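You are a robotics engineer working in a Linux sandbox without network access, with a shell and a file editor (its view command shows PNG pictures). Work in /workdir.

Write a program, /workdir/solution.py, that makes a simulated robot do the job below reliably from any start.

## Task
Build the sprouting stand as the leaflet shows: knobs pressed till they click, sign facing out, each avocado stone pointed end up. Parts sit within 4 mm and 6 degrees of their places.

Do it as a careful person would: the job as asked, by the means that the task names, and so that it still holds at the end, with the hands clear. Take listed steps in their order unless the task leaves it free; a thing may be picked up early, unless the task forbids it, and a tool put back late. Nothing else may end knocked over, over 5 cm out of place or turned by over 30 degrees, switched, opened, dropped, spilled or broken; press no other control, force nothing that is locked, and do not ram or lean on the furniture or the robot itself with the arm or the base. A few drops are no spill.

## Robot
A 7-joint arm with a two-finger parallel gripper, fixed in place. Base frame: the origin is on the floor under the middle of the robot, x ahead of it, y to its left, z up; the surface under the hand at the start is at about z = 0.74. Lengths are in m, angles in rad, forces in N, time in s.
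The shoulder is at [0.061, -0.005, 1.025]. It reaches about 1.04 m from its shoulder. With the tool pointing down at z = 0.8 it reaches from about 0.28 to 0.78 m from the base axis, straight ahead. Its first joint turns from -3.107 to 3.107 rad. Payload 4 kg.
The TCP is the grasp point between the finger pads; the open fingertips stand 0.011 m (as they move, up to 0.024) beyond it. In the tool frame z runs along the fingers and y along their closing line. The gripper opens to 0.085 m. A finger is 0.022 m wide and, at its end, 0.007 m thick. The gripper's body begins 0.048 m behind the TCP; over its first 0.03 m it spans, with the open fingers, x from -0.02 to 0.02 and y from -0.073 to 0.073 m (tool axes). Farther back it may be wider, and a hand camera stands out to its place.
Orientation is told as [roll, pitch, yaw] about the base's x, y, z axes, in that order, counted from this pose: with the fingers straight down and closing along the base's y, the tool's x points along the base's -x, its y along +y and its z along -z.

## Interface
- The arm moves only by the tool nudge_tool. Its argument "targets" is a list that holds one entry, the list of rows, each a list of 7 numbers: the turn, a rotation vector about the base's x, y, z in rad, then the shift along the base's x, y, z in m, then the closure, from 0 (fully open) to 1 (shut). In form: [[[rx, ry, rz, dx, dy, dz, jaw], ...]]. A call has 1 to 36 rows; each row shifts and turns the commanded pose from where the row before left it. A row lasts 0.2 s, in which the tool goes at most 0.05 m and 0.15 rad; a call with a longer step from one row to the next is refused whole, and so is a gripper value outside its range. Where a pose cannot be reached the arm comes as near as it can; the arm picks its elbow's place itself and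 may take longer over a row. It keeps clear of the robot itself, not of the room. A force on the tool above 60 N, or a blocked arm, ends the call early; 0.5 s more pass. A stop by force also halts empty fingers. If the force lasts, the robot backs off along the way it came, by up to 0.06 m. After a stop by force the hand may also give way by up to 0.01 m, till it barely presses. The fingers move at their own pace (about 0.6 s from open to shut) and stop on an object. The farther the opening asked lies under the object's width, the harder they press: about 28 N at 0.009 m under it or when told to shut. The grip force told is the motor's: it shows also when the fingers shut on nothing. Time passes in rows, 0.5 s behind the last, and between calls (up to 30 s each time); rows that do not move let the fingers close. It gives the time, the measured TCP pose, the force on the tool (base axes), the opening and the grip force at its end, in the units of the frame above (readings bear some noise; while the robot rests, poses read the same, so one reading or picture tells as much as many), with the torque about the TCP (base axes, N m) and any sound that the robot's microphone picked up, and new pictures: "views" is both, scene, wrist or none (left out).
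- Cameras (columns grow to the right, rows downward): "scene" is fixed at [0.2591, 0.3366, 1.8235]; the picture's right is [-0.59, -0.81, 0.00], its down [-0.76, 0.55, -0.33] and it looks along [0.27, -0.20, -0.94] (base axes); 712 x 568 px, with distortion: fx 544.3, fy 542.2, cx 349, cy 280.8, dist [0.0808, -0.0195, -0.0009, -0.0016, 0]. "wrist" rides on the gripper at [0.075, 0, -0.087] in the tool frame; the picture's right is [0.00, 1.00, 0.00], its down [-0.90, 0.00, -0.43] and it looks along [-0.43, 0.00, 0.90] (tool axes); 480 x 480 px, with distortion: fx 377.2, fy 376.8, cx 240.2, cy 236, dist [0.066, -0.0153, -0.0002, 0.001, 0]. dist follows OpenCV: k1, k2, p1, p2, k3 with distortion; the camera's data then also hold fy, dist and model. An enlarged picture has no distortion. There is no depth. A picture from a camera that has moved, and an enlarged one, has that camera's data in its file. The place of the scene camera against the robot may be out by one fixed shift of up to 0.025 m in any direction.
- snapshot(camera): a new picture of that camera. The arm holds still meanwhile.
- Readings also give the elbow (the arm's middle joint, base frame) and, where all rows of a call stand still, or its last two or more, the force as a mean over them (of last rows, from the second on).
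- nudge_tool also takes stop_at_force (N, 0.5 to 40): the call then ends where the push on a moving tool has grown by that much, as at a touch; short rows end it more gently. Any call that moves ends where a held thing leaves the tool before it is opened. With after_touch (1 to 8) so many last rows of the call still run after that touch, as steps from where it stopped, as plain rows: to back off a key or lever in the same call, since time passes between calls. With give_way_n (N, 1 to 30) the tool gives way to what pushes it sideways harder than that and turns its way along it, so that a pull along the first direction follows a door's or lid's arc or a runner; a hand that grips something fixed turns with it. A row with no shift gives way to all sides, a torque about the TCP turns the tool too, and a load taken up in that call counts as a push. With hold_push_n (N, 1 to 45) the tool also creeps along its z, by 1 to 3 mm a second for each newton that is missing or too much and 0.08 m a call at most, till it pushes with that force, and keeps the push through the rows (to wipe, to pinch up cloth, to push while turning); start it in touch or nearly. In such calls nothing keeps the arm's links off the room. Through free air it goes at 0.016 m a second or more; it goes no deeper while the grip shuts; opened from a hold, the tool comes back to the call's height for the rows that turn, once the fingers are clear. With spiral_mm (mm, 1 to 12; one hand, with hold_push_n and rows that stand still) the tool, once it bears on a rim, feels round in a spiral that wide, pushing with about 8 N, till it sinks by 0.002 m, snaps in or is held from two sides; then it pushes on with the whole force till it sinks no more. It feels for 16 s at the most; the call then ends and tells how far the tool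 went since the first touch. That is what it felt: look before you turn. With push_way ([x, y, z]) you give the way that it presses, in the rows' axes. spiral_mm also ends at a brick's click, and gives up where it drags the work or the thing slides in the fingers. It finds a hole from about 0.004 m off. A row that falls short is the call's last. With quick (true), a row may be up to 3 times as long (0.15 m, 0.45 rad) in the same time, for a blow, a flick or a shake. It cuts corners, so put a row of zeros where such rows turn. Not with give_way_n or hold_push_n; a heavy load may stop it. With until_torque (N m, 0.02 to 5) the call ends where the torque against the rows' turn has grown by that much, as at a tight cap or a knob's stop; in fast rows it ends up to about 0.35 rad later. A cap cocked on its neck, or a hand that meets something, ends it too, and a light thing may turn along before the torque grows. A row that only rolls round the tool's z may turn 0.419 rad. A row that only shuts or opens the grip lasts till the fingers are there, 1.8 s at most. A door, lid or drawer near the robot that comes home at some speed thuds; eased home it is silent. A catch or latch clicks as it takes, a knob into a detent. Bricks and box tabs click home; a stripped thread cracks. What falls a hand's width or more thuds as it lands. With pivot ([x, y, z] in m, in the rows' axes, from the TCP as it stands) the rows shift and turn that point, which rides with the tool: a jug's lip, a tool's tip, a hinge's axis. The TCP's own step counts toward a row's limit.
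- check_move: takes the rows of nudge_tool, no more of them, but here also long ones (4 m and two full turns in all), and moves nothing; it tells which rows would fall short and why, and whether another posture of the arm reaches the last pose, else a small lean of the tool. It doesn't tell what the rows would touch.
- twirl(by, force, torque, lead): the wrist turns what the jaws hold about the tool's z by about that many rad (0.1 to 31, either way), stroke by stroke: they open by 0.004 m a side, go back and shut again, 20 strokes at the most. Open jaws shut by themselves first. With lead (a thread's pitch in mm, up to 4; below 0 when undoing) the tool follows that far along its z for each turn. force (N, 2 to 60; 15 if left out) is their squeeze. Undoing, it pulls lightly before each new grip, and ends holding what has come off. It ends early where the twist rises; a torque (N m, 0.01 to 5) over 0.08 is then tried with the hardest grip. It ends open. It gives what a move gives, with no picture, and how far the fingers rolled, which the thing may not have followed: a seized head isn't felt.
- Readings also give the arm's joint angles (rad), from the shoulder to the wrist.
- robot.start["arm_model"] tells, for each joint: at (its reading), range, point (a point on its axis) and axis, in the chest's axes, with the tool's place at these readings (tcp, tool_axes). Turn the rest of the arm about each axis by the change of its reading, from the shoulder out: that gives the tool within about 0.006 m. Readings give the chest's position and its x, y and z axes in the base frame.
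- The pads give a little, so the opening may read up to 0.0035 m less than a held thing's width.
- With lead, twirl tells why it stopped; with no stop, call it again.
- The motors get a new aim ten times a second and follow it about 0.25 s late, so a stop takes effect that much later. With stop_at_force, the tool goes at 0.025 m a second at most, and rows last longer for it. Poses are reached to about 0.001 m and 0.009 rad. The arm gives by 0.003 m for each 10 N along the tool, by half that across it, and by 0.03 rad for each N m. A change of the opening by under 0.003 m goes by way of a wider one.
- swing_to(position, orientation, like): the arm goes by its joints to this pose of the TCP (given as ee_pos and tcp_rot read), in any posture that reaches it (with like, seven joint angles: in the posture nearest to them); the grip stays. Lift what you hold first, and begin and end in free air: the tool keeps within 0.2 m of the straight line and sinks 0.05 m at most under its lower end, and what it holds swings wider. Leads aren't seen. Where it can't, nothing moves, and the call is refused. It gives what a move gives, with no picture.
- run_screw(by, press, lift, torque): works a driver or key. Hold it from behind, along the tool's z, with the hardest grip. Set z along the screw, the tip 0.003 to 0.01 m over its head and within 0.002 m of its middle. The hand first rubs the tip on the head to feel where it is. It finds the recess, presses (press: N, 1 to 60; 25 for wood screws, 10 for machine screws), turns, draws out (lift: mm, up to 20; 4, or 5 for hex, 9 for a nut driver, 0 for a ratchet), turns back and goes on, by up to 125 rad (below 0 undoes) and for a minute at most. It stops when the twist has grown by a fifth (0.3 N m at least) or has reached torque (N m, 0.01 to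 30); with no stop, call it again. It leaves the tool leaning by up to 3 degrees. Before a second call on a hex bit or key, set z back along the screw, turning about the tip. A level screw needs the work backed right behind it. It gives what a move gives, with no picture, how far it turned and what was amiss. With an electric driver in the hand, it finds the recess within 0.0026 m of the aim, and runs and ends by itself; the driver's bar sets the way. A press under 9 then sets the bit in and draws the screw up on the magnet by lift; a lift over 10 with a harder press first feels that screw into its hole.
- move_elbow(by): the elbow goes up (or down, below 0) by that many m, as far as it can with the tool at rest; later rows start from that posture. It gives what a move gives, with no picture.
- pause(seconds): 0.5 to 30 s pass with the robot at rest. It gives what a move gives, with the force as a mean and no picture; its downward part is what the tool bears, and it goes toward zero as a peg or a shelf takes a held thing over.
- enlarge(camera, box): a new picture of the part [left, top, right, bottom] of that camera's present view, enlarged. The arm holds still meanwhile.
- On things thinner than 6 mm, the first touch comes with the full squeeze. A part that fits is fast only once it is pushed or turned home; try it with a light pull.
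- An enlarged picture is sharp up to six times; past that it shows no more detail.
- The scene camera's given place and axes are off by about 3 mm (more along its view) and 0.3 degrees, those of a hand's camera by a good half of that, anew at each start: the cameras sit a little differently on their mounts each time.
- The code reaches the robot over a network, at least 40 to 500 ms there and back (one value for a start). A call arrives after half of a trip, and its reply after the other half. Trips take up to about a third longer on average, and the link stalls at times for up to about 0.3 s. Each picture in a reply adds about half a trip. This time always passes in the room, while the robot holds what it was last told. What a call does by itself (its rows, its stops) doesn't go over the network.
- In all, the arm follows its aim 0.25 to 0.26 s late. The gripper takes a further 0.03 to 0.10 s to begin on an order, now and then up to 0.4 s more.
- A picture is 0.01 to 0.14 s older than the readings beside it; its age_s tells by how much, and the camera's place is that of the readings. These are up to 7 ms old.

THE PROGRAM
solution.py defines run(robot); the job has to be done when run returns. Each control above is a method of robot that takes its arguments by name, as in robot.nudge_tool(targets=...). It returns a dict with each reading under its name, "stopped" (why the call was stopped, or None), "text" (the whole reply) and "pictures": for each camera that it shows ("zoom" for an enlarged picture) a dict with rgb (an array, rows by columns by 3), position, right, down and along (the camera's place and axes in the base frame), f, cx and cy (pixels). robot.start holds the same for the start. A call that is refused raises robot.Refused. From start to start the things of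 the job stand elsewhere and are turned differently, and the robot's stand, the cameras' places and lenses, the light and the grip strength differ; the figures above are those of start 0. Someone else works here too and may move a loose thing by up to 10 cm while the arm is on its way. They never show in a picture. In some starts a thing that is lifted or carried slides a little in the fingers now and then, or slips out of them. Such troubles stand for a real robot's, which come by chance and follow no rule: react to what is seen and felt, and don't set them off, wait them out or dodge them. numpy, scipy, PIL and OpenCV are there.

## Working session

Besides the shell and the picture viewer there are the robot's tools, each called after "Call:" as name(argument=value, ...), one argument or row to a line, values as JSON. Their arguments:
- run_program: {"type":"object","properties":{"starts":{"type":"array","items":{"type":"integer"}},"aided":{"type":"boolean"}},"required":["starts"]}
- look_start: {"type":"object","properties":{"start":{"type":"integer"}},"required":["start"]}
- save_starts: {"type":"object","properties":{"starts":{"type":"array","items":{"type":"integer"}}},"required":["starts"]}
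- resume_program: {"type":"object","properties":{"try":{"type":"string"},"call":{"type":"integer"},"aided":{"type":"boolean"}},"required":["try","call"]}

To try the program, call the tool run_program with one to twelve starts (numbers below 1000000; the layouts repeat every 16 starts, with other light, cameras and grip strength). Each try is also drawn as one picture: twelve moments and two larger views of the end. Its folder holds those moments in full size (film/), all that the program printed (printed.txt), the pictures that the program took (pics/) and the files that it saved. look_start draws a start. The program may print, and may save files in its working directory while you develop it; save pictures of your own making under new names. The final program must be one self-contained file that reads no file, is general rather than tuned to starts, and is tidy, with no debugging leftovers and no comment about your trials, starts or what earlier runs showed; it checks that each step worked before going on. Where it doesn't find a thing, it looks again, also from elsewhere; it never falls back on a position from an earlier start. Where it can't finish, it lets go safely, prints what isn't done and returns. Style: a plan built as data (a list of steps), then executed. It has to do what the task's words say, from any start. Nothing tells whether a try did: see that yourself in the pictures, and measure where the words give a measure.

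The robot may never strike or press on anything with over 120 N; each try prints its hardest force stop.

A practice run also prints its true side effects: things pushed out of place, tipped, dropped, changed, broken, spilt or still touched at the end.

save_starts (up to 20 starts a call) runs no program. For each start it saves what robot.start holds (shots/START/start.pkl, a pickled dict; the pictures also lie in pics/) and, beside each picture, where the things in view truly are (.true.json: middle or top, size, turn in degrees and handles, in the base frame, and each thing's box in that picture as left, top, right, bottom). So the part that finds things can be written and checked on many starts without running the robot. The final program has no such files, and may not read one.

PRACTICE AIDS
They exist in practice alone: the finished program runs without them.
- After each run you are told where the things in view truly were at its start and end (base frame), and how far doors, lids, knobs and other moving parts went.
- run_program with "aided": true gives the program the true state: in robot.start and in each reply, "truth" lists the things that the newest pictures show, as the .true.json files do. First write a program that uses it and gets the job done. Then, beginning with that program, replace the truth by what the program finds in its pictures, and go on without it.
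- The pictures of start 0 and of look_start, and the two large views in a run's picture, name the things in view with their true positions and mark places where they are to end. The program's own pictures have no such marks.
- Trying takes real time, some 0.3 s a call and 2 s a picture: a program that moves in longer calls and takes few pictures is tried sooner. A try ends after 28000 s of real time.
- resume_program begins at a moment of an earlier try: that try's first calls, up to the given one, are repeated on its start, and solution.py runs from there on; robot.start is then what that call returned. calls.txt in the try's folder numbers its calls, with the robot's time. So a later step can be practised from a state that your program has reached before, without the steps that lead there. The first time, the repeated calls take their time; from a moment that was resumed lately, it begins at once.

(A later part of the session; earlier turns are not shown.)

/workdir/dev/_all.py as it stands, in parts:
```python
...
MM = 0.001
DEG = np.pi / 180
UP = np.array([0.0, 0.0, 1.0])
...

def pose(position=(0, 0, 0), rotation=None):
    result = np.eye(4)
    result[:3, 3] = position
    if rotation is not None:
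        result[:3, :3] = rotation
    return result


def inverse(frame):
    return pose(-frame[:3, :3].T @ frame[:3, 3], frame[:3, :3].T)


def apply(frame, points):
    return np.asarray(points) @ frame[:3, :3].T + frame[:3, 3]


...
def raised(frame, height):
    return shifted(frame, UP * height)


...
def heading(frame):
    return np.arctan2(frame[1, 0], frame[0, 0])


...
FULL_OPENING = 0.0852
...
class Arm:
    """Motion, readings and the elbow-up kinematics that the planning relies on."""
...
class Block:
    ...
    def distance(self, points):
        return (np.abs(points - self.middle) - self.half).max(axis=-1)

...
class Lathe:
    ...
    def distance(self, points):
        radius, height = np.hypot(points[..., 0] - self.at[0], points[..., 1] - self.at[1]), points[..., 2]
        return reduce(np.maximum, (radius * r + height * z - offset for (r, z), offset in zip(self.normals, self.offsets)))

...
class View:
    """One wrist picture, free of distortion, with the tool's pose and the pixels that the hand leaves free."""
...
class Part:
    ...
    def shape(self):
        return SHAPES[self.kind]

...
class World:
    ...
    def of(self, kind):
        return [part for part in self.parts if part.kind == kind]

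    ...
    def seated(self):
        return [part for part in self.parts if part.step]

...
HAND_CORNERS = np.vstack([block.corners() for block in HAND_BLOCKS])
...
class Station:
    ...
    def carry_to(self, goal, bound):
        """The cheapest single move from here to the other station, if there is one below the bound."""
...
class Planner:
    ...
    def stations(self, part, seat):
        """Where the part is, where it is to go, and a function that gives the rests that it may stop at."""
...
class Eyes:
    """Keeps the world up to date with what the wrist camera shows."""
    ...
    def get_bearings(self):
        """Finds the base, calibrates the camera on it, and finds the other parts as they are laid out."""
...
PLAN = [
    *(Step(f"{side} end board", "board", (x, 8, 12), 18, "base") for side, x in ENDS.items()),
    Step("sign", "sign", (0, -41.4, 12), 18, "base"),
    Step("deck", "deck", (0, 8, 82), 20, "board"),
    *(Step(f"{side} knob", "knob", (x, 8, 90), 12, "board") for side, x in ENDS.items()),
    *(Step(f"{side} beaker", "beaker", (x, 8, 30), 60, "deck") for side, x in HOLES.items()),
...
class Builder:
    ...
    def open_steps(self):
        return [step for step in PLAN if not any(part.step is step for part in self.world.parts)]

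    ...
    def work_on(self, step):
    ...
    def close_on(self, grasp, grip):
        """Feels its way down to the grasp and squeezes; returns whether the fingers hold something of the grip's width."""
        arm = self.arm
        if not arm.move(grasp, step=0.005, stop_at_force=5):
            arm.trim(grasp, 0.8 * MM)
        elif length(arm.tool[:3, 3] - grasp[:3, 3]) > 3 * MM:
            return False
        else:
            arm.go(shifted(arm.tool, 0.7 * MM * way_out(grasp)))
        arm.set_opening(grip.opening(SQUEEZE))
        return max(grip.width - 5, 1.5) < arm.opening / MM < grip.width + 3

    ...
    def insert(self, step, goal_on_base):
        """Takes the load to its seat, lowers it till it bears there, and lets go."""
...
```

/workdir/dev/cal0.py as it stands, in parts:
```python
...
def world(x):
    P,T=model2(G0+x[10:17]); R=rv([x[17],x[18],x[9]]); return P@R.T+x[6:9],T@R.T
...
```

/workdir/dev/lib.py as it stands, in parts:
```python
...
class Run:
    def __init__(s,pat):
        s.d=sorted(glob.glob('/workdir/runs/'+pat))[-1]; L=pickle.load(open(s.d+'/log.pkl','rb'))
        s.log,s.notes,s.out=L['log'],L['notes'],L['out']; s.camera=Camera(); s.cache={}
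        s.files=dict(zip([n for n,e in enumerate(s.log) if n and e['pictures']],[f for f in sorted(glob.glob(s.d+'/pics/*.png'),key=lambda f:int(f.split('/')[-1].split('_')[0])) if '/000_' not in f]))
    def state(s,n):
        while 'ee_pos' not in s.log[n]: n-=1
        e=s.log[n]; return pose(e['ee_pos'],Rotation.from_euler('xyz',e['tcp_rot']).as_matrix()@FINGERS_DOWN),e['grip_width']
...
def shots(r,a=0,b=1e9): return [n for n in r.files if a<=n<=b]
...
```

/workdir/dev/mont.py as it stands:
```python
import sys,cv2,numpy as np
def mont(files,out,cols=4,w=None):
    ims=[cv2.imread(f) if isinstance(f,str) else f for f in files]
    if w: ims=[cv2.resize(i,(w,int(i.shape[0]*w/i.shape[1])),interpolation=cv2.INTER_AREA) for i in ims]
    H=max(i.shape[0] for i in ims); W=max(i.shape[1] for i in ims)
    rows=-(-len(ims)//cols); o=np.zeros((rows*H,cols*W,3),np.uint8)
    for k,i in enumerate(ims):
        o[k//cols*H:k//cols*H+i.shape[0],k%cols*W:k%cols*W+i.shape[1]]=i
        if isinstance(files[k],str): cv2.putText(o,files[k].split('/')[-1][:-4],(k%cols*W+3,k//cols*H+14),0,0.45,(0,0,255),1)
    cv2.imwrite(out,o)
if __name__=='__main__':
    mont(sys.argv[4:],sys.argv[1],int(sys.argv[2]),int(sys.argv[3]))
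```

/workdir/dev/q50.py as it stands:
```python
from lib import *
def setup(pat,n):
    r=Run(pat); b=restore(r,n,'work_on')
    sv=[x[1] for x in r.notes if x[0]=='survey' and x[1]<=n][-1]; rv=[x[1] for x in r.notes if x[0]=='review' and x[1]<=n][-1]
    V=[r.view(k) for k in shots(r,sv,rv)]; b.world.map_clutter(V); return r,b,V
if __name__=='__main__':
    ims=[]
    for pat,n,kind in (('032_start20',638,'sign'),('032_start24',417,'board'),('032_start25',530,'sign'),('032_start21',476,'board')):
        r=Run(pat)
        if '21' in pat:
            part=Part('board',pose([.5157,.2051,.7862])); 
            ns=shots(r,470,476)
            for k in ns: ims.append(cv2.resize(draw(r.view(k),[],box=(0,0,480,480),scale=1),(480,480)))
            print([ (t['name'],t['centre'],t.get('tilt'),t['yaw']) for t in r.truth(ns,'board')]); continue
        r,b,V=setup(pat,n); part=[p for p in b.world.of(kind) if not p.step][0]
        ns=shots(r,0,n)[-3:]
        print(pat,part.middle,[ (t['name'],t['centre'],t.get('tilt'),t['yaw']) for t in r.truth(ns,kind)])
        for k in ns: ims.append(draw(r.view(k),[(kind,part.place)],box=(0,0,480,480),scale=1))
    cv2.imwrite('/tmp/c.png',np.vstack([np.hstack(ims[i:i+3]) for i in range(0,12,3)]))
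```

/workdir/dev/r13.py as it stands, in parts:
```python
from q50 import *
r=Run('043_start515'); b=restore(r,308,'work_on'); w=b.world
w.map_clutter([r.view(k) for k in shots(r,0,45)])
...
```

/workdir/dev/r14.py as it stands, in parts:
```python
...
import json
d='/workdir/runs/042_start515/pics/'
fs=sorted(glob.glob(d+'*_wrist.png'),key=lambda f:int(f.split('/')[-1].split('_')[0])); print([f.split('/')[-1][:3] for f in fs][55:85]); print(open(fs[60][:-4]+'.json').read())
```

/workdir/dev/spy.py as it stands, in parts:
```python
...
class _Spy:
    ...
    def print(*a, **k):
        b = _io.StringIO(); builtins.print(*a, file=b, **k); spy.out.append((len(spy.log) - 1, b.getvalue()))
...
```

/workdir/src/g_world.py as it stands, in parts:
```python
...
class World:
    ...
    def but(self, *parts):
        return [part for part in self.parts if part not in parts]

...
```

```bash
cd /workdir/dev; export OMP_NUM_THREADS=1 OPENBLAS_NUM_THREADS=1; cat > r15.py <<'E'
from lib import *
import json
d='/workdir/runs/042_start515/pics/'
fs=[f for f in sorted(glob.glob(d+'*_wrist.png'),key=lambda f:int(f.split('/')[-1].split('_')[0])) if '/000_' not in f]
r=Run('043_start515')
def eye(p): return pose(p['position'],Rotation.from_matrix(np.c_[p['right'],p['down'],p['along']]).as_matrix())
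Ms=[inverse(r.state(n)[0])@eye(r.log[n]['pictures']['wrist']) for n in shots(r,0,40)]
M=pose(np.mean([m[:3,3] for m in Ms],axis=0),Rotation.from_matrix([m[:3,:3] for m in Ms]).mean().as_matrix())
class R:
    start=r.log[0]; Refused=KeyError
b=Builder(R); arm=b.arm; it=iter(fs); cur=[None]
def snap(s):
    f=next(it); cur[0]=f.split('/')[-1][:3]; p=json.load(open(f[:-4]+'.json')); p['rgb']=cv2.imread(f)[...,::-1].copy()
    T=eye(p)@inverse(M); e=np.abs(apply(T,HAND_CORNERS)-apply(arm.tool,HAND_CORNERS)).max()
    if e>.008: print('   diverged',cur[0],round(e*1e3))
    arm.tool=T; return View(s.camera,p,T,arm.opening)
Eyes.snap=snap
def move(s,*poses,step=.04,rest=0,**o):
    s.aim=poses[-1].copy()
    if 'stop_at_force' in o and step<.0031: s.aim=raised(s.aim,.012); s.clicks+=1
    s.tool=s.aim.copy()
    if not s.holding: s.opening=FULL_OPENING*(1-s.jaw)
Arm.move=move; Arm.glide=lambda s,*p,step=0: move(s,*p); Arm.trim=lambda s,g,t=0: move(s,g); Arm.swing=lambda s,g: move(s,g) or True
def so(s,o,rest=1): s.jaw=float(np.clip(1-o/FULL_OPENING,0,1)); s.opening=o
Arm.set_opening=so
def close_on(s,g,grip): arm.tool=g.copy(); arm.aim=g.copy(); arm.opening=(grip.width-1)*MM; return True
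Builder.close_on=close_on
b.eyes.get_bearings()
for k in range(20):
    step=b.open_steps()[0]
    if step.kind=='stone': break
    b.work_on(step); B=b.world.base
    print(cur[0],step.name,'base',B.middle*1e3,round(heading(B.place)/DEG,1),[(p.kind[:2],((inverse(b.seat(p.step))@p.place)[:3,3]*1e3).round(1).tolist()) for p in b.world.seated[-3:]],flush=True)
seat=b.seat(step)
pickle.dump([(p.kind,p.place,p.step and PLAN.index(p.step)) for p in b.world.parts],open('/tmp/w515.pkl','wb'))
for s in b.world.of('stone'):
    start,goal,rests=b.planner.stations(s,seat); print(s.middle*1e3,s.axis,(goal.level-seat[2,3])*1e3,start.carry_to(goal,24).cost)
E
timeout 300 python r15.py
```

```text
   diverged 053 92
   diverged 057 67
090 left end board base [490.07 185.41 755.01] -134.6 [('bo', [0.7, -0.3, -1.9])]
119 right end board base [490.23 185.57 755.01] -134.3 [('bo', [0.7, -0.3, -1.9]), ('bo', [1.2, -0.2, -0.7])]
145 sign base [489.53 184.57 755.01] -134.7 [('bo', [0.7, -0.3, -1.9]), ('bo', [1.2, -0.2, -0.7]), ('si', [0.2, 0.1, -0.7])]
   diverged 150 33
   diverged 164 26
174 deck base [489.61 184.12 755.01] -134.8 [('bo', [1.3, 0.2, -0.7]), ('si', [0.2, 0.1, -0.7]), ('de', [-0.9, 0.8, 0.5])]
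   diverged 191 179
   diverged 197 179
197 left knob base [489.5  184.44 755.01] -134.8 [('si', [0.2, 0.1, -0.7]), ('de', [-0.9, 0.8, 0.5]), ('kn', [-0.2, -0.1, 0.2])]
   diverged 210 238
   diverged 220 242
220 right knob base [489.59 184.57 755.01] -134.9 [('de', [-0.9, 0.8, 0.5]), ('kn', [-0.2, -0.1, 0.2]), ('kn', [-0.6, 0.1, 0.2])]
   diverged 237 161
   diverged 243 161
243 middle beaker base [488.86 184.3  755.01] -134.9 [('kn', [-0.2, -0.1, 0.2]), ('kn', [-0.6, 0.1, 0.2]), ('be', [-2.3, 0.3, 0.8])]
272 left beaker base [489.   184.11 755.01] -134.9 [('kn', [-0.6, 0.1, 0.2]), ('be', [-2.3, 0.3, 0.8]), ('be', [-1.4, -0.4, -0.0])]
   diverged 278 56
   diverged 291 30
301 right beaker base [489.08 184.02 755.01] -134.8 [('be', [-2.3, 0.3, 0.8]), ('be', [-1.4, -0.4, -0.0]), ('be', [-0.7, -0.3, -0.0])]
324 middle collar base [489.09 184.09 755.01] -134.8 [('be', [-1.4, -0.4, -0.0]), ('be', [-0.7, -0.3, -0.0]), ('co', [-3.0, 0.5, 1.0])]
348 left collar base [489.39 184.34 755.01] -134.8 [('be', [-0.7, -0.3, -0.0]), ('co', [-3.0, 0.5, 1.0]), ('co', [-1.1, 0.3, 1.1])]
367 right collar base [489.37 184.31 755.01] -134.9 [('co', [-3.0, 0.5, 1.0]), ('co', [-1.1, 0.3, 1.1]), ('co', [-0.6, 0.7, 0.8])]
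[639.19 402.42 767.97] [0. 0. 1.] 16.199999999985227 1.8390841864127436
[330.69 368.25 765.06] [0. 0. 1.] 16.199999999985227 1.5045740682424151
[694.16 542.43 763.19] [0. 0. 1.] 16.199999999985227 2.806106218098337
```

```bash
cd /workdir; ls; ls dev | head -100; grep -n "def floor" -A32 src/g_world.py; cat dev/r13.py
```

```text
__pycache__
dev
pics
runs
shots
solution.py
src
src_015
src_021
src_034
start0
tools_dump.py
_all.py
_resume.py
a.py
b.py
body_zoom.py
cal0.py
calls.py
crop.py
drop.py
dropall.py
dropbig.py
dropflat.py
dropsmall.py
e1.py
e10.py
e2.py
e3.py
e4.py
e5.py
e6.py
e7.py
e8.py
e9.py
ed.py
end033.png
endmont.py
ends.py
ends033.txt
few.py
held.py
lib.py
mk.sh
mkresume.py
mont.py
moves.py
o.png
o_37.png
o_39.png
o_40.png
o_42.png
prof.py
q1.py
q10.py
q11.py
q12.py
q13.py
q14.py
q2.py
q20.py
q21.pkl
q21.py
q22.py
q23.png
q23.py
q24.py
q25.py
q26.py
q27.png
q27.py
q3.py
q4.py
q40.py
q41.py
q42.py
q43.py
q44.py
q45.py
q46.py
q47.py
q48.py
q5.py
q50.py
q51.py
q52.py
q53.py
q54.py
q55.py
q56.py
q57.py
q58.py
q6.py
q7.py
q8.py
q9.py
r1.py
r10.py
r11.py
r12.py
r13.py
r14.py
r15.py
r2.py
r3.py
r4.py
r5.py
r6.py
r7.py
r8.py
r9.py
rep.py
137:    def floor(self, part, *ignored):
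138-        """The lowest height that fingertips may reach round the part."""
139-        angles = np.arange(16) * np.pi / 8
140-        ring = (min(part.shape.size[:2].max(), 0.06) / 2 + 0.005) * np.c_[np.cos(angles), np.sin(angles), 0 * angles]
141-        levels = np.arange(self.table, part.top, MM / 2)
142-        points = (part.middle + ring)[:, None] * [1, 1, 0] + levels[:, None] * UP
143-        taken = np.any([other.distance(points) < 0 for other in self.but(part, *ignored)], axis=0)
144-        margin = {"stone": 0.2, "sign": -0.4}.get(part.kind, 2) * MM  # these may have to be held right on what they lie on
145-        return max(self.table + min(margin, 0.8 * MM), np.median((taken * levels).max(axis=1)) + margin)
146-
147-    def gap(self, points):
148-        """How near these points come to the clutter."""
149-        voxels = (points - [*WORK_AREA[0], self.table + CELL / 2]) / CELL
150-        return ndimage.map_coordinates(self.gaps, voxels.T, order=1, mode="nearest").min()
151-
152-    def crowding(self, points, way_out, ignored):
153-        """The cost of having these points of the hand there and of getting them there; infinite if they hit."""
154-        cost = 1.5 * max(0.0, 1 - self.gap(points) / 0.018) ** 2
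155-        for part in self.but(ignored):
156-            near = points[(np.linalg.norm(points[:, :2] - part.middle[:2], axis=1) < part.shape.radius + 0.012)
157-                          & (points[:, 2] < part.top + 0.012)]
158-            if len(near):
159-                aside = part.distance(near + np.array([0, 0.008, 0.02, 0.04])[:, None, None] * way_out).min()
160-                cost += np.inf if aside < 0 else max(0.0, 1 - aside / 0.008) ** 2
161-        return cost
162-
163-    def free_spots(self, near, ignored):
164-        """A few places on the table with room to set a part down."""
165-        room = ndimage.distance_transform_edt(self.bare & (self.heights(self.but(ignored)) == 0)) * CELL
166-        merit = (np.minimum(room, 0.09) - 0.06 * np.linalg.norm(self.grid - near[:2], axis=-1)
167-                 - 0.5 * np.maximum(np.abs(np.linalg.norm(self.grid, axis=-1) - 0.56) - 0.07, 0)
168-                 - (room < min(ignored.shape.radius + 0.01, 0.07)))
169-        spots = []
from q50 import *
r=Run('043_start515'); b=restore(r,308,'work_on'); w=b.world
w.map_clutter([r.view(k) for k in shots(r,0,45)])
step=[s for s in PLAN if s.name=='middle stone'][0]; seat=b.seat(step)
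col=[p for p in w.of('collar') if p.step.name=='middle collar'][0]; P=col.place.copy()
stone=min(w.of('stone'),key=lambda p:p.middle[0])
N=b.seat(col.step); rng=np.random.default_rng(0)
for d in (0,1,1.5,2,2.5,3,3.2,3.5,4,4.8):
    out=[]
    for k in range(7):
        a=rng.uniform(0,7); tl=rng.normal(size=2)*(0.3 if k<5 else 2)*DEG
        col.place=Part('collar',N).moved(np.r_[d*MM*np.cos(a),d*MM*np.sin(a),rng.uniform(0,1.3)*MM,tl,0]).place
        start,goal,rests=b.planner.stations(stone,seat); m=start.carry_to(goal,24)
        out.append('%.1f:%.1f'%((goal.level-col.top)*1e3,m.cost))
    print(d,*out,flush=True)
```

```bash
cd /workdir; cat src/g_world.py; cat src/h_grasp.py
```

```text
# ---------------------------------------------------------------- the room

CELL = 5 * MM


def surface(blocks, spacing):
    """Points on the faces of these boxes."""
    points = []
    for block in blocks:
        axes = [np.linspace(-1, 1, 2 + int(2 * half / spacing)) for half in block.half]
        grid = np.stack(np.meshgrid(*axes), axis=-1).reshape(-1, 3)
        points.append(block.middle + block.half * grid[np.abs(grid).max(axis=1) == 1])
    return np.vstack(points)


@lru_cache(None)
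def hand_points(opening):
    fingers = finger_blocks(opening)
    return np.vstack([surface(fingers[:4], 6 * MM), surface(fingers[4:], 13 * MM), surface(HAND_BLOCKS, 20 * MM)])


def disc(radius):
    size = 2 * int(round(radius / CELL)) + 1
    return cv2.getStructuringElement(cv2.MORPH_ELLIPSE, (size, size))


def depths(room):
    """For each voxel of the room, how many voxels away the nearest one is that is not of it."""
    squares = np.full(room.shape, np.inf, np.float32)
    for level, layer in enumerate(room):
        flat = cv2.distanceTransform(np.uint8(layer), cv2.DIST_L2, cv2.DIST_MASK_PRECISE).clip(0, 100) ** 2
        for other, least in enumerate(squares):
            np.minimum(least, flat + (other - level) ** 2, out=least)
    return np.sqrt(squares, out=squares)


def filled(canvas, corners, value):
    """The canvas with the convex hull of these (column, row) corners painted on it."""
    return cv2.fillConvexPoly(canvas, cv2.convexHull(np.int32(np.round(np.clip(corners, -1e4, 1e4)))), float(value))


class World:
    """The parts that are known, and a height map of all else that stands on the table."""

    def __init__(self):
        self.table, self.area, self.parts = 0.74, WORK_AREA, []
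        self.grid = np.stack(np.meshgrid(*(np.arange(*ends, CELL) for ends in WORK_AREA.T), indexing="ij"), axis=-1)
        self.clutter = np.zeros(self.grid.shape[:2], np.float32)
        self.bare = self.gaps = None

    def of(self, kind):
        return [part for part in self.parts if part.kind == kind]

    def but(self, *parts):
        return [part for part in self.parts if part not in parts]

    @property
    def base(self):
        return self.of("base")[0]

    @property
    def seated(self):
        return [part for part in self.parts if part.step]

    def cells(self, points):
        indices = np.clip((points[..., :2] - WORK_AREA[0]) / CELL + 0.5, 0, np.array(self.clutter.shape) - 1)
        return indices[..., 0].astype(int), indices[..., 1].astype(int)

    def around(self, point=UP, reach=np.inf):
        """The cells of the table within this reach of the point."""
        return ((np.abs(self.grid - point[:2]) < reach) & (self.grid > self.area[0]) & (self.grid < self.area[1])).all(axis=-1)

    def changed(self, views, earlier):
        """The cells over which the pictures show news: no known part, and not what earlier ones from these poses show."""
        news = {view: view.changed_since(old, self.table) & ~self.explained(view, SHAPES) for view, old in zip(views, earlier)}
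        shares = [sighted_share(lambda view, cells: news[view][cells], self.at_height(level + 0.008)[:, :, None], news)
                  * (self.footing(0.02) > level) for level in LANDINGS]
        return (cv2.dilate(np.max(shares, axis=0), disc(0.015)) > 0.6) & self.around()

    def footing(self, reach):
        """For each cell, the greatest height at which a part that reaches so far could find something to lie on."""
        firm = [part for part in self.parts if part.step or not part.shape.round]
        return cv2.dilate(self.heights(firm), disc(reach)) + FIXTURE_HEIGHT + 2 * MM

    def at_height(self, height):
        return np.dstack([self.grid, np.full(self.clutter.shape, self.table + height)])

    def heights(self, parts):
        heights = np.zeros_like(self.clutter)
        for part in sorted(parts, key=lambda part: part.top):
            filled(heights, (part.hull[:, 1::-1] - WORK_AREA[0, ::-1]) / CELL, part.top - self.table)
        return heights

    def explained(self, view, kinds):
        """The pixels that show a known part of these kinds."""
        mask = np.zeros(view.free.shape, bool)
        for part in self.parts:
            if part.kind in kinds and view.shows(apply(part.place, part.shape.inside)).any():
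                mask |= view.coloured(part.kind) & (filled(np.zeros(mask.shape), view.project(part.hull), 1) > 0)
        return mask

    def map_clutter(self, views):
        """Carves away all room that the pictures look through; the rest is parts or clutter."""
        low, high = ([ndimage.minimum_filter(view.coloured("table") | self.explained(view, kinds), 5) for view in views]
                     for kinds in ((), ("base", "deck", "rack")))
        standing = self.grid[..., 0] > self.area[0, 0] + 0.015
        heights = np.zeros_like(self.clutter)
        for height in np.arange(CELL, 0.3, CELL):
            points, masks = self.at_height(height - CELL / 2)[standing], low if height < 0.03 else high
            standing[standing] = ~np.any([m[v.cells(v.project(points))] for m, v in zip(masks, views)], axis=0)
            heights[standing] = height
        self.bare = (heights == 0) & (self.grid[..., 0] > self.area[0, 0] + 0.015)
        tan = cv2.dilate(np.uint8(colour_share("rack", self.at_height(0.012)[:, :, None], views) > 0.45), disc(0.01))
        tan = ndimage.binary_closing(tan, disc(0.02)) & (cv2.dilate(cv2.medianBlur(heights, 5), disc(0.02)) < 0.2)
        heights[tan] = np.minimum(heights[tan], FIXTURE_HEIGHT)
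        explained = cv2.dilate(self.heights(self.parts), disc(0.01)) > 0
        heights[explained] = 0
        labels, count = ndimage.label(heights > 0)
        apart = ndimage.distance_transform_edt(~explained) * CELL
        slivers = np.r_[False, ndimage.maximum(apart, labels, np.arange(1, count + 1)) < 0.012][labels]
        self.clutter = heights * ~slivers
        room = np.arange(CELL / 2, 0.36, CELL)[:, None, None] > self.clutter
        self.gaps = ((depths(room) - depths(~room) + ~room - 0.5) * CELL).transpose(1, 2, 0)

    def skyline(self, margin, tallest=np.inf):
        """The height that keeps this margin over the parts, and over all clutter that is no taller than this."""
        heights = np.maximum(self.clutter * (self.clutter <= tallest), self.heights(self.parts))
        return self.table + margin + cv2.dilate(heights, disc(margin))

    def headroom(self, tool, points, skyline):
        """How far these points, which ride with the tool, stay over the skyline."""
        points = apply(tool, points)
        return (points[:, 2] - skyline[self.cells(points)]).min()

    def floor(self, part, *ignored):
        """The lowest height that fingertips may reach round the part."""
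        angles = np.arange(16) * np.pi / 8
        ring = (min(part.shape.size[:2].max(), 0.06) / 2 + 0.005) * np.c_[np.cos(angles), np.sin(angles), 0 * angles]
        levels = np.arange(self.table, part.top, MM / 2)
        points = (part.middle + ring)[:, None] * [1, 1, 0] + levels[:, None] * UP
        taken = np.any([other.distance(points) < 0 for other in self.but(part, *ignored)], axis=0)
        margin = {"stone": 0.2, "sign": -0.4}.get(part.kind, 2) * MM  # these may have to be held right on what they lie on
        return max(self.table + min(margin, 0.8 * MM), np.median((taken * levels).max(axis=1)) + margin)

    def gap(self, points):
        """How near these points come to the clutter."""
        voxels = (points - [*WORK_AREA[0], self.table + CELL / 2]) / CELL
        return ndimage.map_coordinates(self.gaps, voxels.T, order=1, mode="nearest").min()

    def crowding(self, points, way_out, ignored):
        """The cost of having these points of the hand there and of getting them there; infinite if they hit."""
        cost = 1.5 * max(0.0, 1 - self.gap(points) / 0.018) ** 2
        for part in self.but(ignored):
            near = points[(np.linalg.norm(points[:, :2] - part.middle[:2], axis=1) < part.shape.radius + 0.012)
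                          & (points[:, 2] < part.top + 0.012)]
            if len(near):
                aside = part.distance(near + np.array([0, 0.008, 0.02, 0.04])[:, None, None] * way_out).min()
                cost += np.inf if aside < 0 else max(0.0, 1 - aside / 0.008) ** 2
        return cost

    def free_spots(self, near, ignored):
        """A few places on the table with room to set a part down."""
        room = ndimage.distance_transform_edt(self.bare & (self.heights(self.but(ignored)) == 0)) * CELL
        merit = (np.minimum(room, 0.09) - 0.06 * np.linalg.norm(self.grid - near[:2], axis=-1)
                 - 0.5 * np.maximum(np.abs(np.linalg.norm(self.grid, axis=-1) - 0.56) - 0.07, 0)
                 - (room < min(ignored.shape.radius + 0.01, 0.07)))
        spots = []
        for _ in range(3):
            spots.append(np.r_[self.grid[np.unravel_index(merit.argmax(), merit.shape)], self.table])
            merit[np.linalg.norm(self.grid - spots[-1][:2], axis=-1) < 0.1] -= 0.5
        return spots


# ---------------------------------------------------------------- choosing grasps

@dataclass(frozen=True)
class Grip:
    """Pads this far apart, between two heights at this x and y of the part (all in mm), closing along its y as turned
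    about its z and tipped about its x (degrees). With roll, the hand is tipped against the faces that it pinches.
    The fingers stay over the part's shoulder."""
    width: float
    heights: tuple
    turn: float = 0.0
    tip: float = 0.0
    roll: float = 0.0
    x: float = 0.0
    y: float = 0.0
    shoulder: float = -np.inf
    cost: float = 0.0

    @property
    def centre(self):
        return np.array([self.x, self.y, np.mean(self.heights)]) * MM

    def axes(self, lean):
        return turn([(self.tip + self.roll) * DEG, 0, 0]) @ tool_axes(self.turn * DEG, lean)

    def contacts(self):
        """For each pad, the line that it should cover, from the grip's centre."""
        lines = [[(0, side * self.width / 2, z - np.mean(self.heights)) for z in np.linspace(*self.heights, 7)]
                 for side in (-1, 1)]
        return np.array(lines) @ (turn([self.tip * DEG, 0, 0]) @ about_z(self.turn * DEG)).T * MM

    def opening(self, spare):
        return min((self.width + spare) * MM, FULL_OPENING)


def slantwise(kind):
    """Grips for a part that is nearly a ball, closing along any line through its middle or just beside it."""
    shape = SHAPES[kind]
    middle = shape.middle[2] / MM
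    return [Grip(np.ptp(shape.hull @ turn([tip * DEG, 0, 0])[:, 1]) / MM - 1, (middle - 1, middle + 1), tip=tip, x=x,
                 cost=1 + abs(x) / 8) for tip in range(-60, 91, 30) for x in (0, -5, 5)]


GRIPS = {
    "board": [Grip(55.8, (50, 68)), Grip(9.8, (50, 68), 90, cost=0.5)],
    "sign": [Grip(80, (40, 56), turn) for turn in (90, 270)] + [Grip(4, (40, 56), turn, cost=0.7) for turn in (0, 180)],
    "deck": [Grip(58, (2, 6), roll=roll, x=x, cost=(roll / 18) ** 2 + (x / 60) ** 2)
             for roll in (0, -8, 8, -16, 16) for x in (0, -36, 36, -72, 72)],
    "knob": [Grip(22, (8, 15))],
    "beaker": [Grip(44, (72, 88))],
    "collar": [Grip(54, (10, 20))],
    "stone": [Grip(38, (17, 22))],
}
RESCUE_GRIPS = {  # good enough to take a fallen part to a free place
    "board": [Grip(55.8, (z, z + 16), cost=0.5) for z in (4, 27)] + [Grip(7.8, (79, 87), shoulder=72, cost=1)]
    + [Grip(9.8, (z, z + 8), 90, y=y, cost=1) for z in (10, 32, 56) for y in (-19, 19)]
    + [Grip(70, (33, 37), tip=tip, y=y, cost=1) for tip in (-90, 90) for y in (-20, 20)],
    "sign": [Grip(80, (z, z + 16), turn, cost=0.5) for z in (2, 21) for turn in (90, 270)]
    + [Grip(58, (27.5, 30.5), tip=tip, x=x) for tip in (-90, 90) for x in (0, -26, 26)],
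    "beaker": [Grip(44, (z, z + 16), cost=0.5) for z in (8, 38)],
    "knob": slantwise("knob"),
    "stone": slantwise("stone"),
}
SPARE_BEFORE, SPARE_AFTER, SQUEEZE = 16, 8, -12
LEANS = np.array([0, *(side * angle for angle in (5, 10, 15, 20, *range(26, 180, 6)) for side in (-1, 1))]) * DEG
HAND_CORNERS = np.vstack([block.corners() for block in HAND_BLOCKS])
WORST_COST, REGRASP_COST = 12.0, 1.0
STONE_PIVOT = 19 * MM * UP


@dataclass
class Move:
    """A part, to be held with the tool at hold (in the part's frame) and taken from start to goal."""
    cost: float
    part: Part = None
    grip: Grip = None
    hold: np.ndarray = None
    start: np.ndarray = None
    goal: np.ndarray = None


def alike(kind, place):
    """All places that look the same as this one."""
    count = 24 if SHAPES[kind].round else 1 if kind == "sign" else 2
    return [place @ pose(rotation=about_z(2 * np.pi * n / count)) for n in range(count)]


def way_out(tool):
    """Up, as nearly as the pads allow."""
    return unit(UP - tool[2, 1] * tool[:3, 1])


@lru_cache(None)
def best_hold(kind, grip, lean, *floors):
    """The hold that covers the grip best with the fingertips over the floors, and its cost.

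    A floor is its normal in the tool's axes and how far the grip's centre is above it.
    """
    axes = grip.axes(lean)
    tips = np.mgrid[-16:17:2, 0:1, -10:24:0.5].reshape(3, -1).T * MM
    corners = tips[:, None] + np.array(list(product((-11, 11), (-grip.width / 2 - 7, grip.width / 2 + 7), [0]))) * MM
    inward = tips[:, None, None] - grip.contacts() @ axes
    depth = np.minimum(inward[..., 2], PAD_HALF_WIDTH - np.abs(inward[..., 0]))
    cover = np.sqrt(np.clip(depth / (6 * MM), 0, 1)).mean(axis=2).min(axis=1)
    costs = 2 * (1 - cover) + 10 * np.abs(tips[:, 0]) + 3 * np.abs(tips[:, 2])
    costs[depth.max(axis=2).min(axis=1) < 0.5 * MM] = np.inf
    for floor in (*floors, (*axes[2], grip.centre[2] - grip.shoulder * MM)):
        costs[(corners @ floor[:3]).min(axis=1) + floor[3] < 0] = np.inf
    hold = pose(grip.centre + axes @ (tips[costs.argmin()] - UP * fingertip(grip.opening(-1))), axes)
    palm, pads = (SHAPES[kind].distance(apply(hold, surface(blocks, spacing * MM))).min()
                  for blocks, spacing in ((HAND_BLOCKS, 10), (finger_blocks(grip.opening(SPARE_AFTER))[:2], 3)))
    return (costs.min() + grip.cost if palm > 4 * MM and pads > 0 else np.inf), hold


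@lru_cache(None)
def rough_holds(*grips):
    """For each grip and lean, about where the tool is in the part's frame."""
    return np.array([[pose(grip.centre - 0.008 * axes[:, 2], axes) for axes in map(grip.axes, LEANS)] for grip in grips])


class Station:
    """A place of a part, and the cost of each way to hold it there. A way indexes grips, leans and places alike.

    At first the costs reckon with the arm alone; the hold and the room round the hand are added when they matter.
    """

    def __init__(self, planner, part, place, grips, spare):
        self.planner, self.part, self.grips, self.spare = planner, part, grips, spare
        self.places = np.array(alike(part.kind, place))
        self.level = planner.world.floor(Part(part.kind, place), part)
        self.holds = rough_holds(*grips)
        self.strains = np.float32([planner.awkwardness(self.places @ holds[:, None]) for holds in self.holds])
        self.costs = self.strains + np.float32([grip.cost / 2 for grip in grips])[:, None, None]
        self.refined = np.zeros(self.costs.shape, bool)

    def floor(self, way):
        place = self.places[way[2]]
        normal = (place @ self.holds[way[:2]])[2, :3]
        return (*normal.round(3), round(apply(place, self.grips[way[0]].centre)[2] - self.level, 4))

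    def cost(self, way, hold):
        opening = self.grips[way[0]].opening(self.spare)
        return self.strains[way] + self.planner.crowding(self.places[way[2]] @ hold, opening, self.part)

    def refine(self, way):
        """Works out this station's share of the cost in full; returns whether that was still to do."""
        if self.refined[way]:
            return False
        extra, hold = best_hold(self.part.kind, self.grips[way[0]], LEANS[way[1]], self.floor(way))
        self.costs[way] = extra / 2 + self.cost(way, hold) if extra < np.inf else np.inf
        self.refined[way] = True
        return True

    def carry_to(self, goal, bound):
        """The cheapest single move from here to the other station, if there is one below the bound."""
        best, shared = Move(bound), min(len(self.grips), len(goal.grips))
        least = self.costs[:shared].min(axis=2) + goal.costs[:shared].min(axis=2)
        while least.min() < min(best.cost, WORST_COST):
            index = np.unravel_index(least.argmin(), least.shape)
            pick, put = ((*index, station.costs[index].argmin()) for station in (self, goal))
            if self.refine(pick) or goal.refine(put):
                least[index] = self.costs[index].min() + goal.costs[index].min()
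                continue
            least[index], grip = np.inf, self.grips[index[0]]
            cost, hold = best_hold(self.part.kind, grip, LEANS[index[1]], self.floor(pick), goal.floor(put))
            cost += self.cost(pick, hold) + goal.cost(put, hold)
            if cost < min(best.cost, WORST_COST):
                best = Move(cost, self.part, grip, hold, self.places[pick[2]], goal.places[put[2]])
        return best

    def way_to(self, goal, rests, moves, bound):
        """The first of at most so many moves to the other station by way of rests, with the cost of them all."""
        best = self.carry_to(goal, bound)
        for rest in rests() if moves > 1 and best.cost > 3 else ():
            first = self.carry_to(rest, best.cost - REGRASP_COST)
            if first.part:
                later = rest.way_to(goal, rests, moves - 1, best.cost - REGRASP_COST - first.cost)
                if later.part:
                    best = replace(first, cost=first.cost + REGRASP_COST + later.cost)
        return best


class Planner:
    """Finds how to take a part to its seat: in one move, or by way of rests."""

    def __init__(self, arm, world):
        self.arm, self.world = arm, world
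        self.failed_grasps = []

    def awkwardness(self, tools):
        """The cost of having the arm at a pose, or at each of an array of poses."""
        dip, roll, lean = (np.clip(-tools[..., 2, axis], -1, 1) for axis in range(3))
        dip, roll, lean = np.arcsin(np.maximum(dip, 0)), np.arcsin(np.abs(roll)), np.arccos(lean)
        over_table = (tools[..., 2, :3] @ HAND_CORNERS.T).min(axis=-1) + tools[..., 2, 3] - self.world.table
        cost = (1.2 * lean ** 2 + 0.4 * lean + 6 * roll ** 2 + 3 * dip ** 4 + np.maximum(0, 1 - over_table / 0.025) ** 2
                + self.arm.strain(tools) + self.arm.strain(pose(0.08 * UP) @ tools))
        return np.where((lean < 70 * DEG) & (roll < 40 * DEG) & (dip < 45 * DEG) & (over_table > 0.005), cost, np.inf)

    def crowding(self, tool, opening, part):
        """The cost of what is near the hand at this pose, or seems to be because a grasp like it has failed."""
        marks = np.array([[0, -0.03, 0], [0, 0.03, 0], [0, 0, -0.04]])
        apart = [min(np.abs(apply(old, marks * [1, side, 1]) - apply(tool, marks)).max() for side in (-1, 1))
                 for old in self.failed_grasps]
        return (self.world.crowding(apply(tool, hand_points(opening)), way_out(tool), part)
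                + 2 * np.exp(-(np.array(apart) / 0.015) ** 2).sum())

    def rests(self, part, seat):
        """Places in which the part would stay put: on the table, a stone aslant in its collar, the sign facing in
        or flat on the empty rack, where the hand can come at it from lower down."""
        shape, spots = part.shape, self.world.free_spots(part.middle, part)
        if part.kind == "sign":
            yield seat @ pose(rotation=about_z(np.pi))
            spots += [np.r_[rack.middle[:2], rack.top] for rack in self.world.of("rack")]
        for tilt, yaw in product((30, 55), range(0, 360, 45)) if part.kind == "stone" else ():
            yield seat @ pose(STONE_PIVOT, about_z(yaw * DEG) @ about_y(tilt * DEG)) @ pose(-STONE_PIVOT)
        flat = {"sign": [turn([side * np.pi / 2, 0, 0]) for side in (-1, 1)], "deck": [np.eye(3)]}.get(
            part.kind, [np.eye(3), LYING.get(part.kind, [None])[-1]])
        for spot, rotation in product(spots, flat):
            count = 1 if shape.round and rotation[2, 2] == 1 else 4 if rotation[2, 2] == 1 else 6
            for yaw in np.arange(count) * (np.pi if rotation[2, 2] == 1 else 2 * np.pi) / count:
                place = pose(spot - about_z(yaw) @ rotation @ shape.middle, about_z(yaw) @ rotation)
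                yield raised(place, spot[2] - apply(place, shape.hull)[:, 2].min())

    def stations(self, part, seat):
        """Where the part is, where it is to go, and a function that gives the rests that it may stop at."""
        grips = GRIPS[part.kind] + RESCUE_GRIPS.get(part.kind, [])

        @lru_cache(None)
        def rests():
            return [Station(self, part, place, GRIPS[part.kind] if length((place - seat)[:3, 3]) < 0.03 else grips,
                            SPARE_BEFORE) for place in self.rests(part, seat)]

        return (Station(self, part, part.place, grips, SPARE_BEFORE),
                Station(self, part, seat, GRIPS[part.kind], SPARE_AFTER), rests)

    def to_seat(self, parts, seat):
        """The first move toward having one of the parts in the seat; it has no part if there is none."""
        best, stations = Move(2 * WORST_COST), [self.stations(part, seat) for part in parts]
        for moves, (start, goal, rests) in product((1, 2, 3), stations):
            if moves < 3 or not best.part:
                best = min(best, start.way_to(goal, rests, moves, best.cost), key=lambda move: move.cost)
        return best
```

```bash
cd /workdir; export OMP_NUM_THREADS=1 OPENBLAS_NUM_THREADS=1
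python - <<'E'
import sys; sys.path.insert(0,'dev'); from sub import sub
sub('src/g_world.py','''        angles = np.arange(16) * np.pi / 8
        ring = (min(part.shape.size[:2].max(), 0.06) / 2 + 0.005) * np.c_[np.cos(angles), np.sin(angles), 0 * angles]
        levels = np.arange(self.table, part.top, MM / 2)
        points = (part.middle + ring)[:, None] * [1, 1, 0] + levels[:, None] * UP
        taken = np.any([other.distance(points) < 0 for other in self.but(part, *ignored)], axis=0)
''','''        angles = np.arange(16) * np.pi / 8
        radii = min(part.shape.size[:2].max(), 0.06) / 2 + np.array([2, 5, 8]) * MM
        rings = radii[:, None, None] * np.c_[np.cos(angles), np.sin(angles), 0 * angles]
        levels = np.arange(self.table, part.top, MM / 2)
        points = (part.middle + rings)[:, :, None] * [1, 1, 0] + levels[:, None] * UP
        taken = np.any([other.distance(points) < 0 for other in self.but(part, *ignored)], axis=(0, 1))
''')
E
cat dev/mk.sh; grep -n "\.floor(" src/*.py; dev/mk.sh; cd dev; time timeout 500 python r13.py
```

```text
#!/bin/bash
cd /workdir
if [ "$1" = final ]; then cat src/*.py > solution.py; else cat src/*.py dev/trace.py "$@" dev/spy.py > solution.py; fi
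python -m py_compile solution.py && wc -l solution.py
src/h_grasp.py:131:        self.level = planner.world.floor(Part(part.kind, place), part)
src/h_grasp.py:150:        extra, hold = best_hold(self.part.kind, self.grips[way[0]], LEANS[way[1]], self.floor(way))
src/h_grasp.py:166:            cost, hold = best_hold(self.part.kind, grip, LEANS[index[1]], self.floor(pick), goal.floor(put))
2119 solution.py
0 0.1:1.3 -0.4:1.6 -0.2:1.3 -0.2:1.3 0.1:1.5 -1.5:1.7 -0.8:1.7
1 -0.2:1.4 -0.3:1.4 -0.4:1.4 -0.5:1.4 -0.3:1.6 -1.4:1.5 -1.3:1.5
1.5 -0.1:1.3 -0.3:1.6 -0.2:1.7 -0.3:1.7 -0.4:1.7 -0.8:1.6 -0.7:1.7
2 -0.4:1.6 -0.2:1.6 -0.2:1.7 -0.3:1.4 -0.1:1.5 -1.3:1.7 -0.7:1.3
2.5 0.0:1.3 -0.0:1.5 -0.2:1.4 -0.3:1.6 -0.4:1.4 -1.2:1.8 -2.3:1.8
3 0.1:1.3 -0.3:1.3 -0.3:1.4 0.0:1.6 -0.1:1.5 -0.7:1.4 -0.3:1.4
3.2 -0.1:1.7 -0.1:1.7 -0.3:1.3 -0.2:1.4 -0.2:1.3 -1.7:1.9 -0.3:1.7
3.5 -0.3:1.6 -0.3:1.7 0.0:1.3 -0.1:1.7 -0.1:1.6 -1.1:1.7 -2.1:1.7
4 -0.2:1.5 -0.2:1.4 -0.3:1.4 -0.6:1.6 -0.0:1.3 -0.5:1.7 -1.3:1.7
4.8 -0.0:1.6 -0.4:1.4 0.0:1.5 -0.1:1.3 -0.6:1.6 -1.2:1.6 -1.5:1.7
real	0m28.119s
user	0m28.058s
sys	0m0.128s
```

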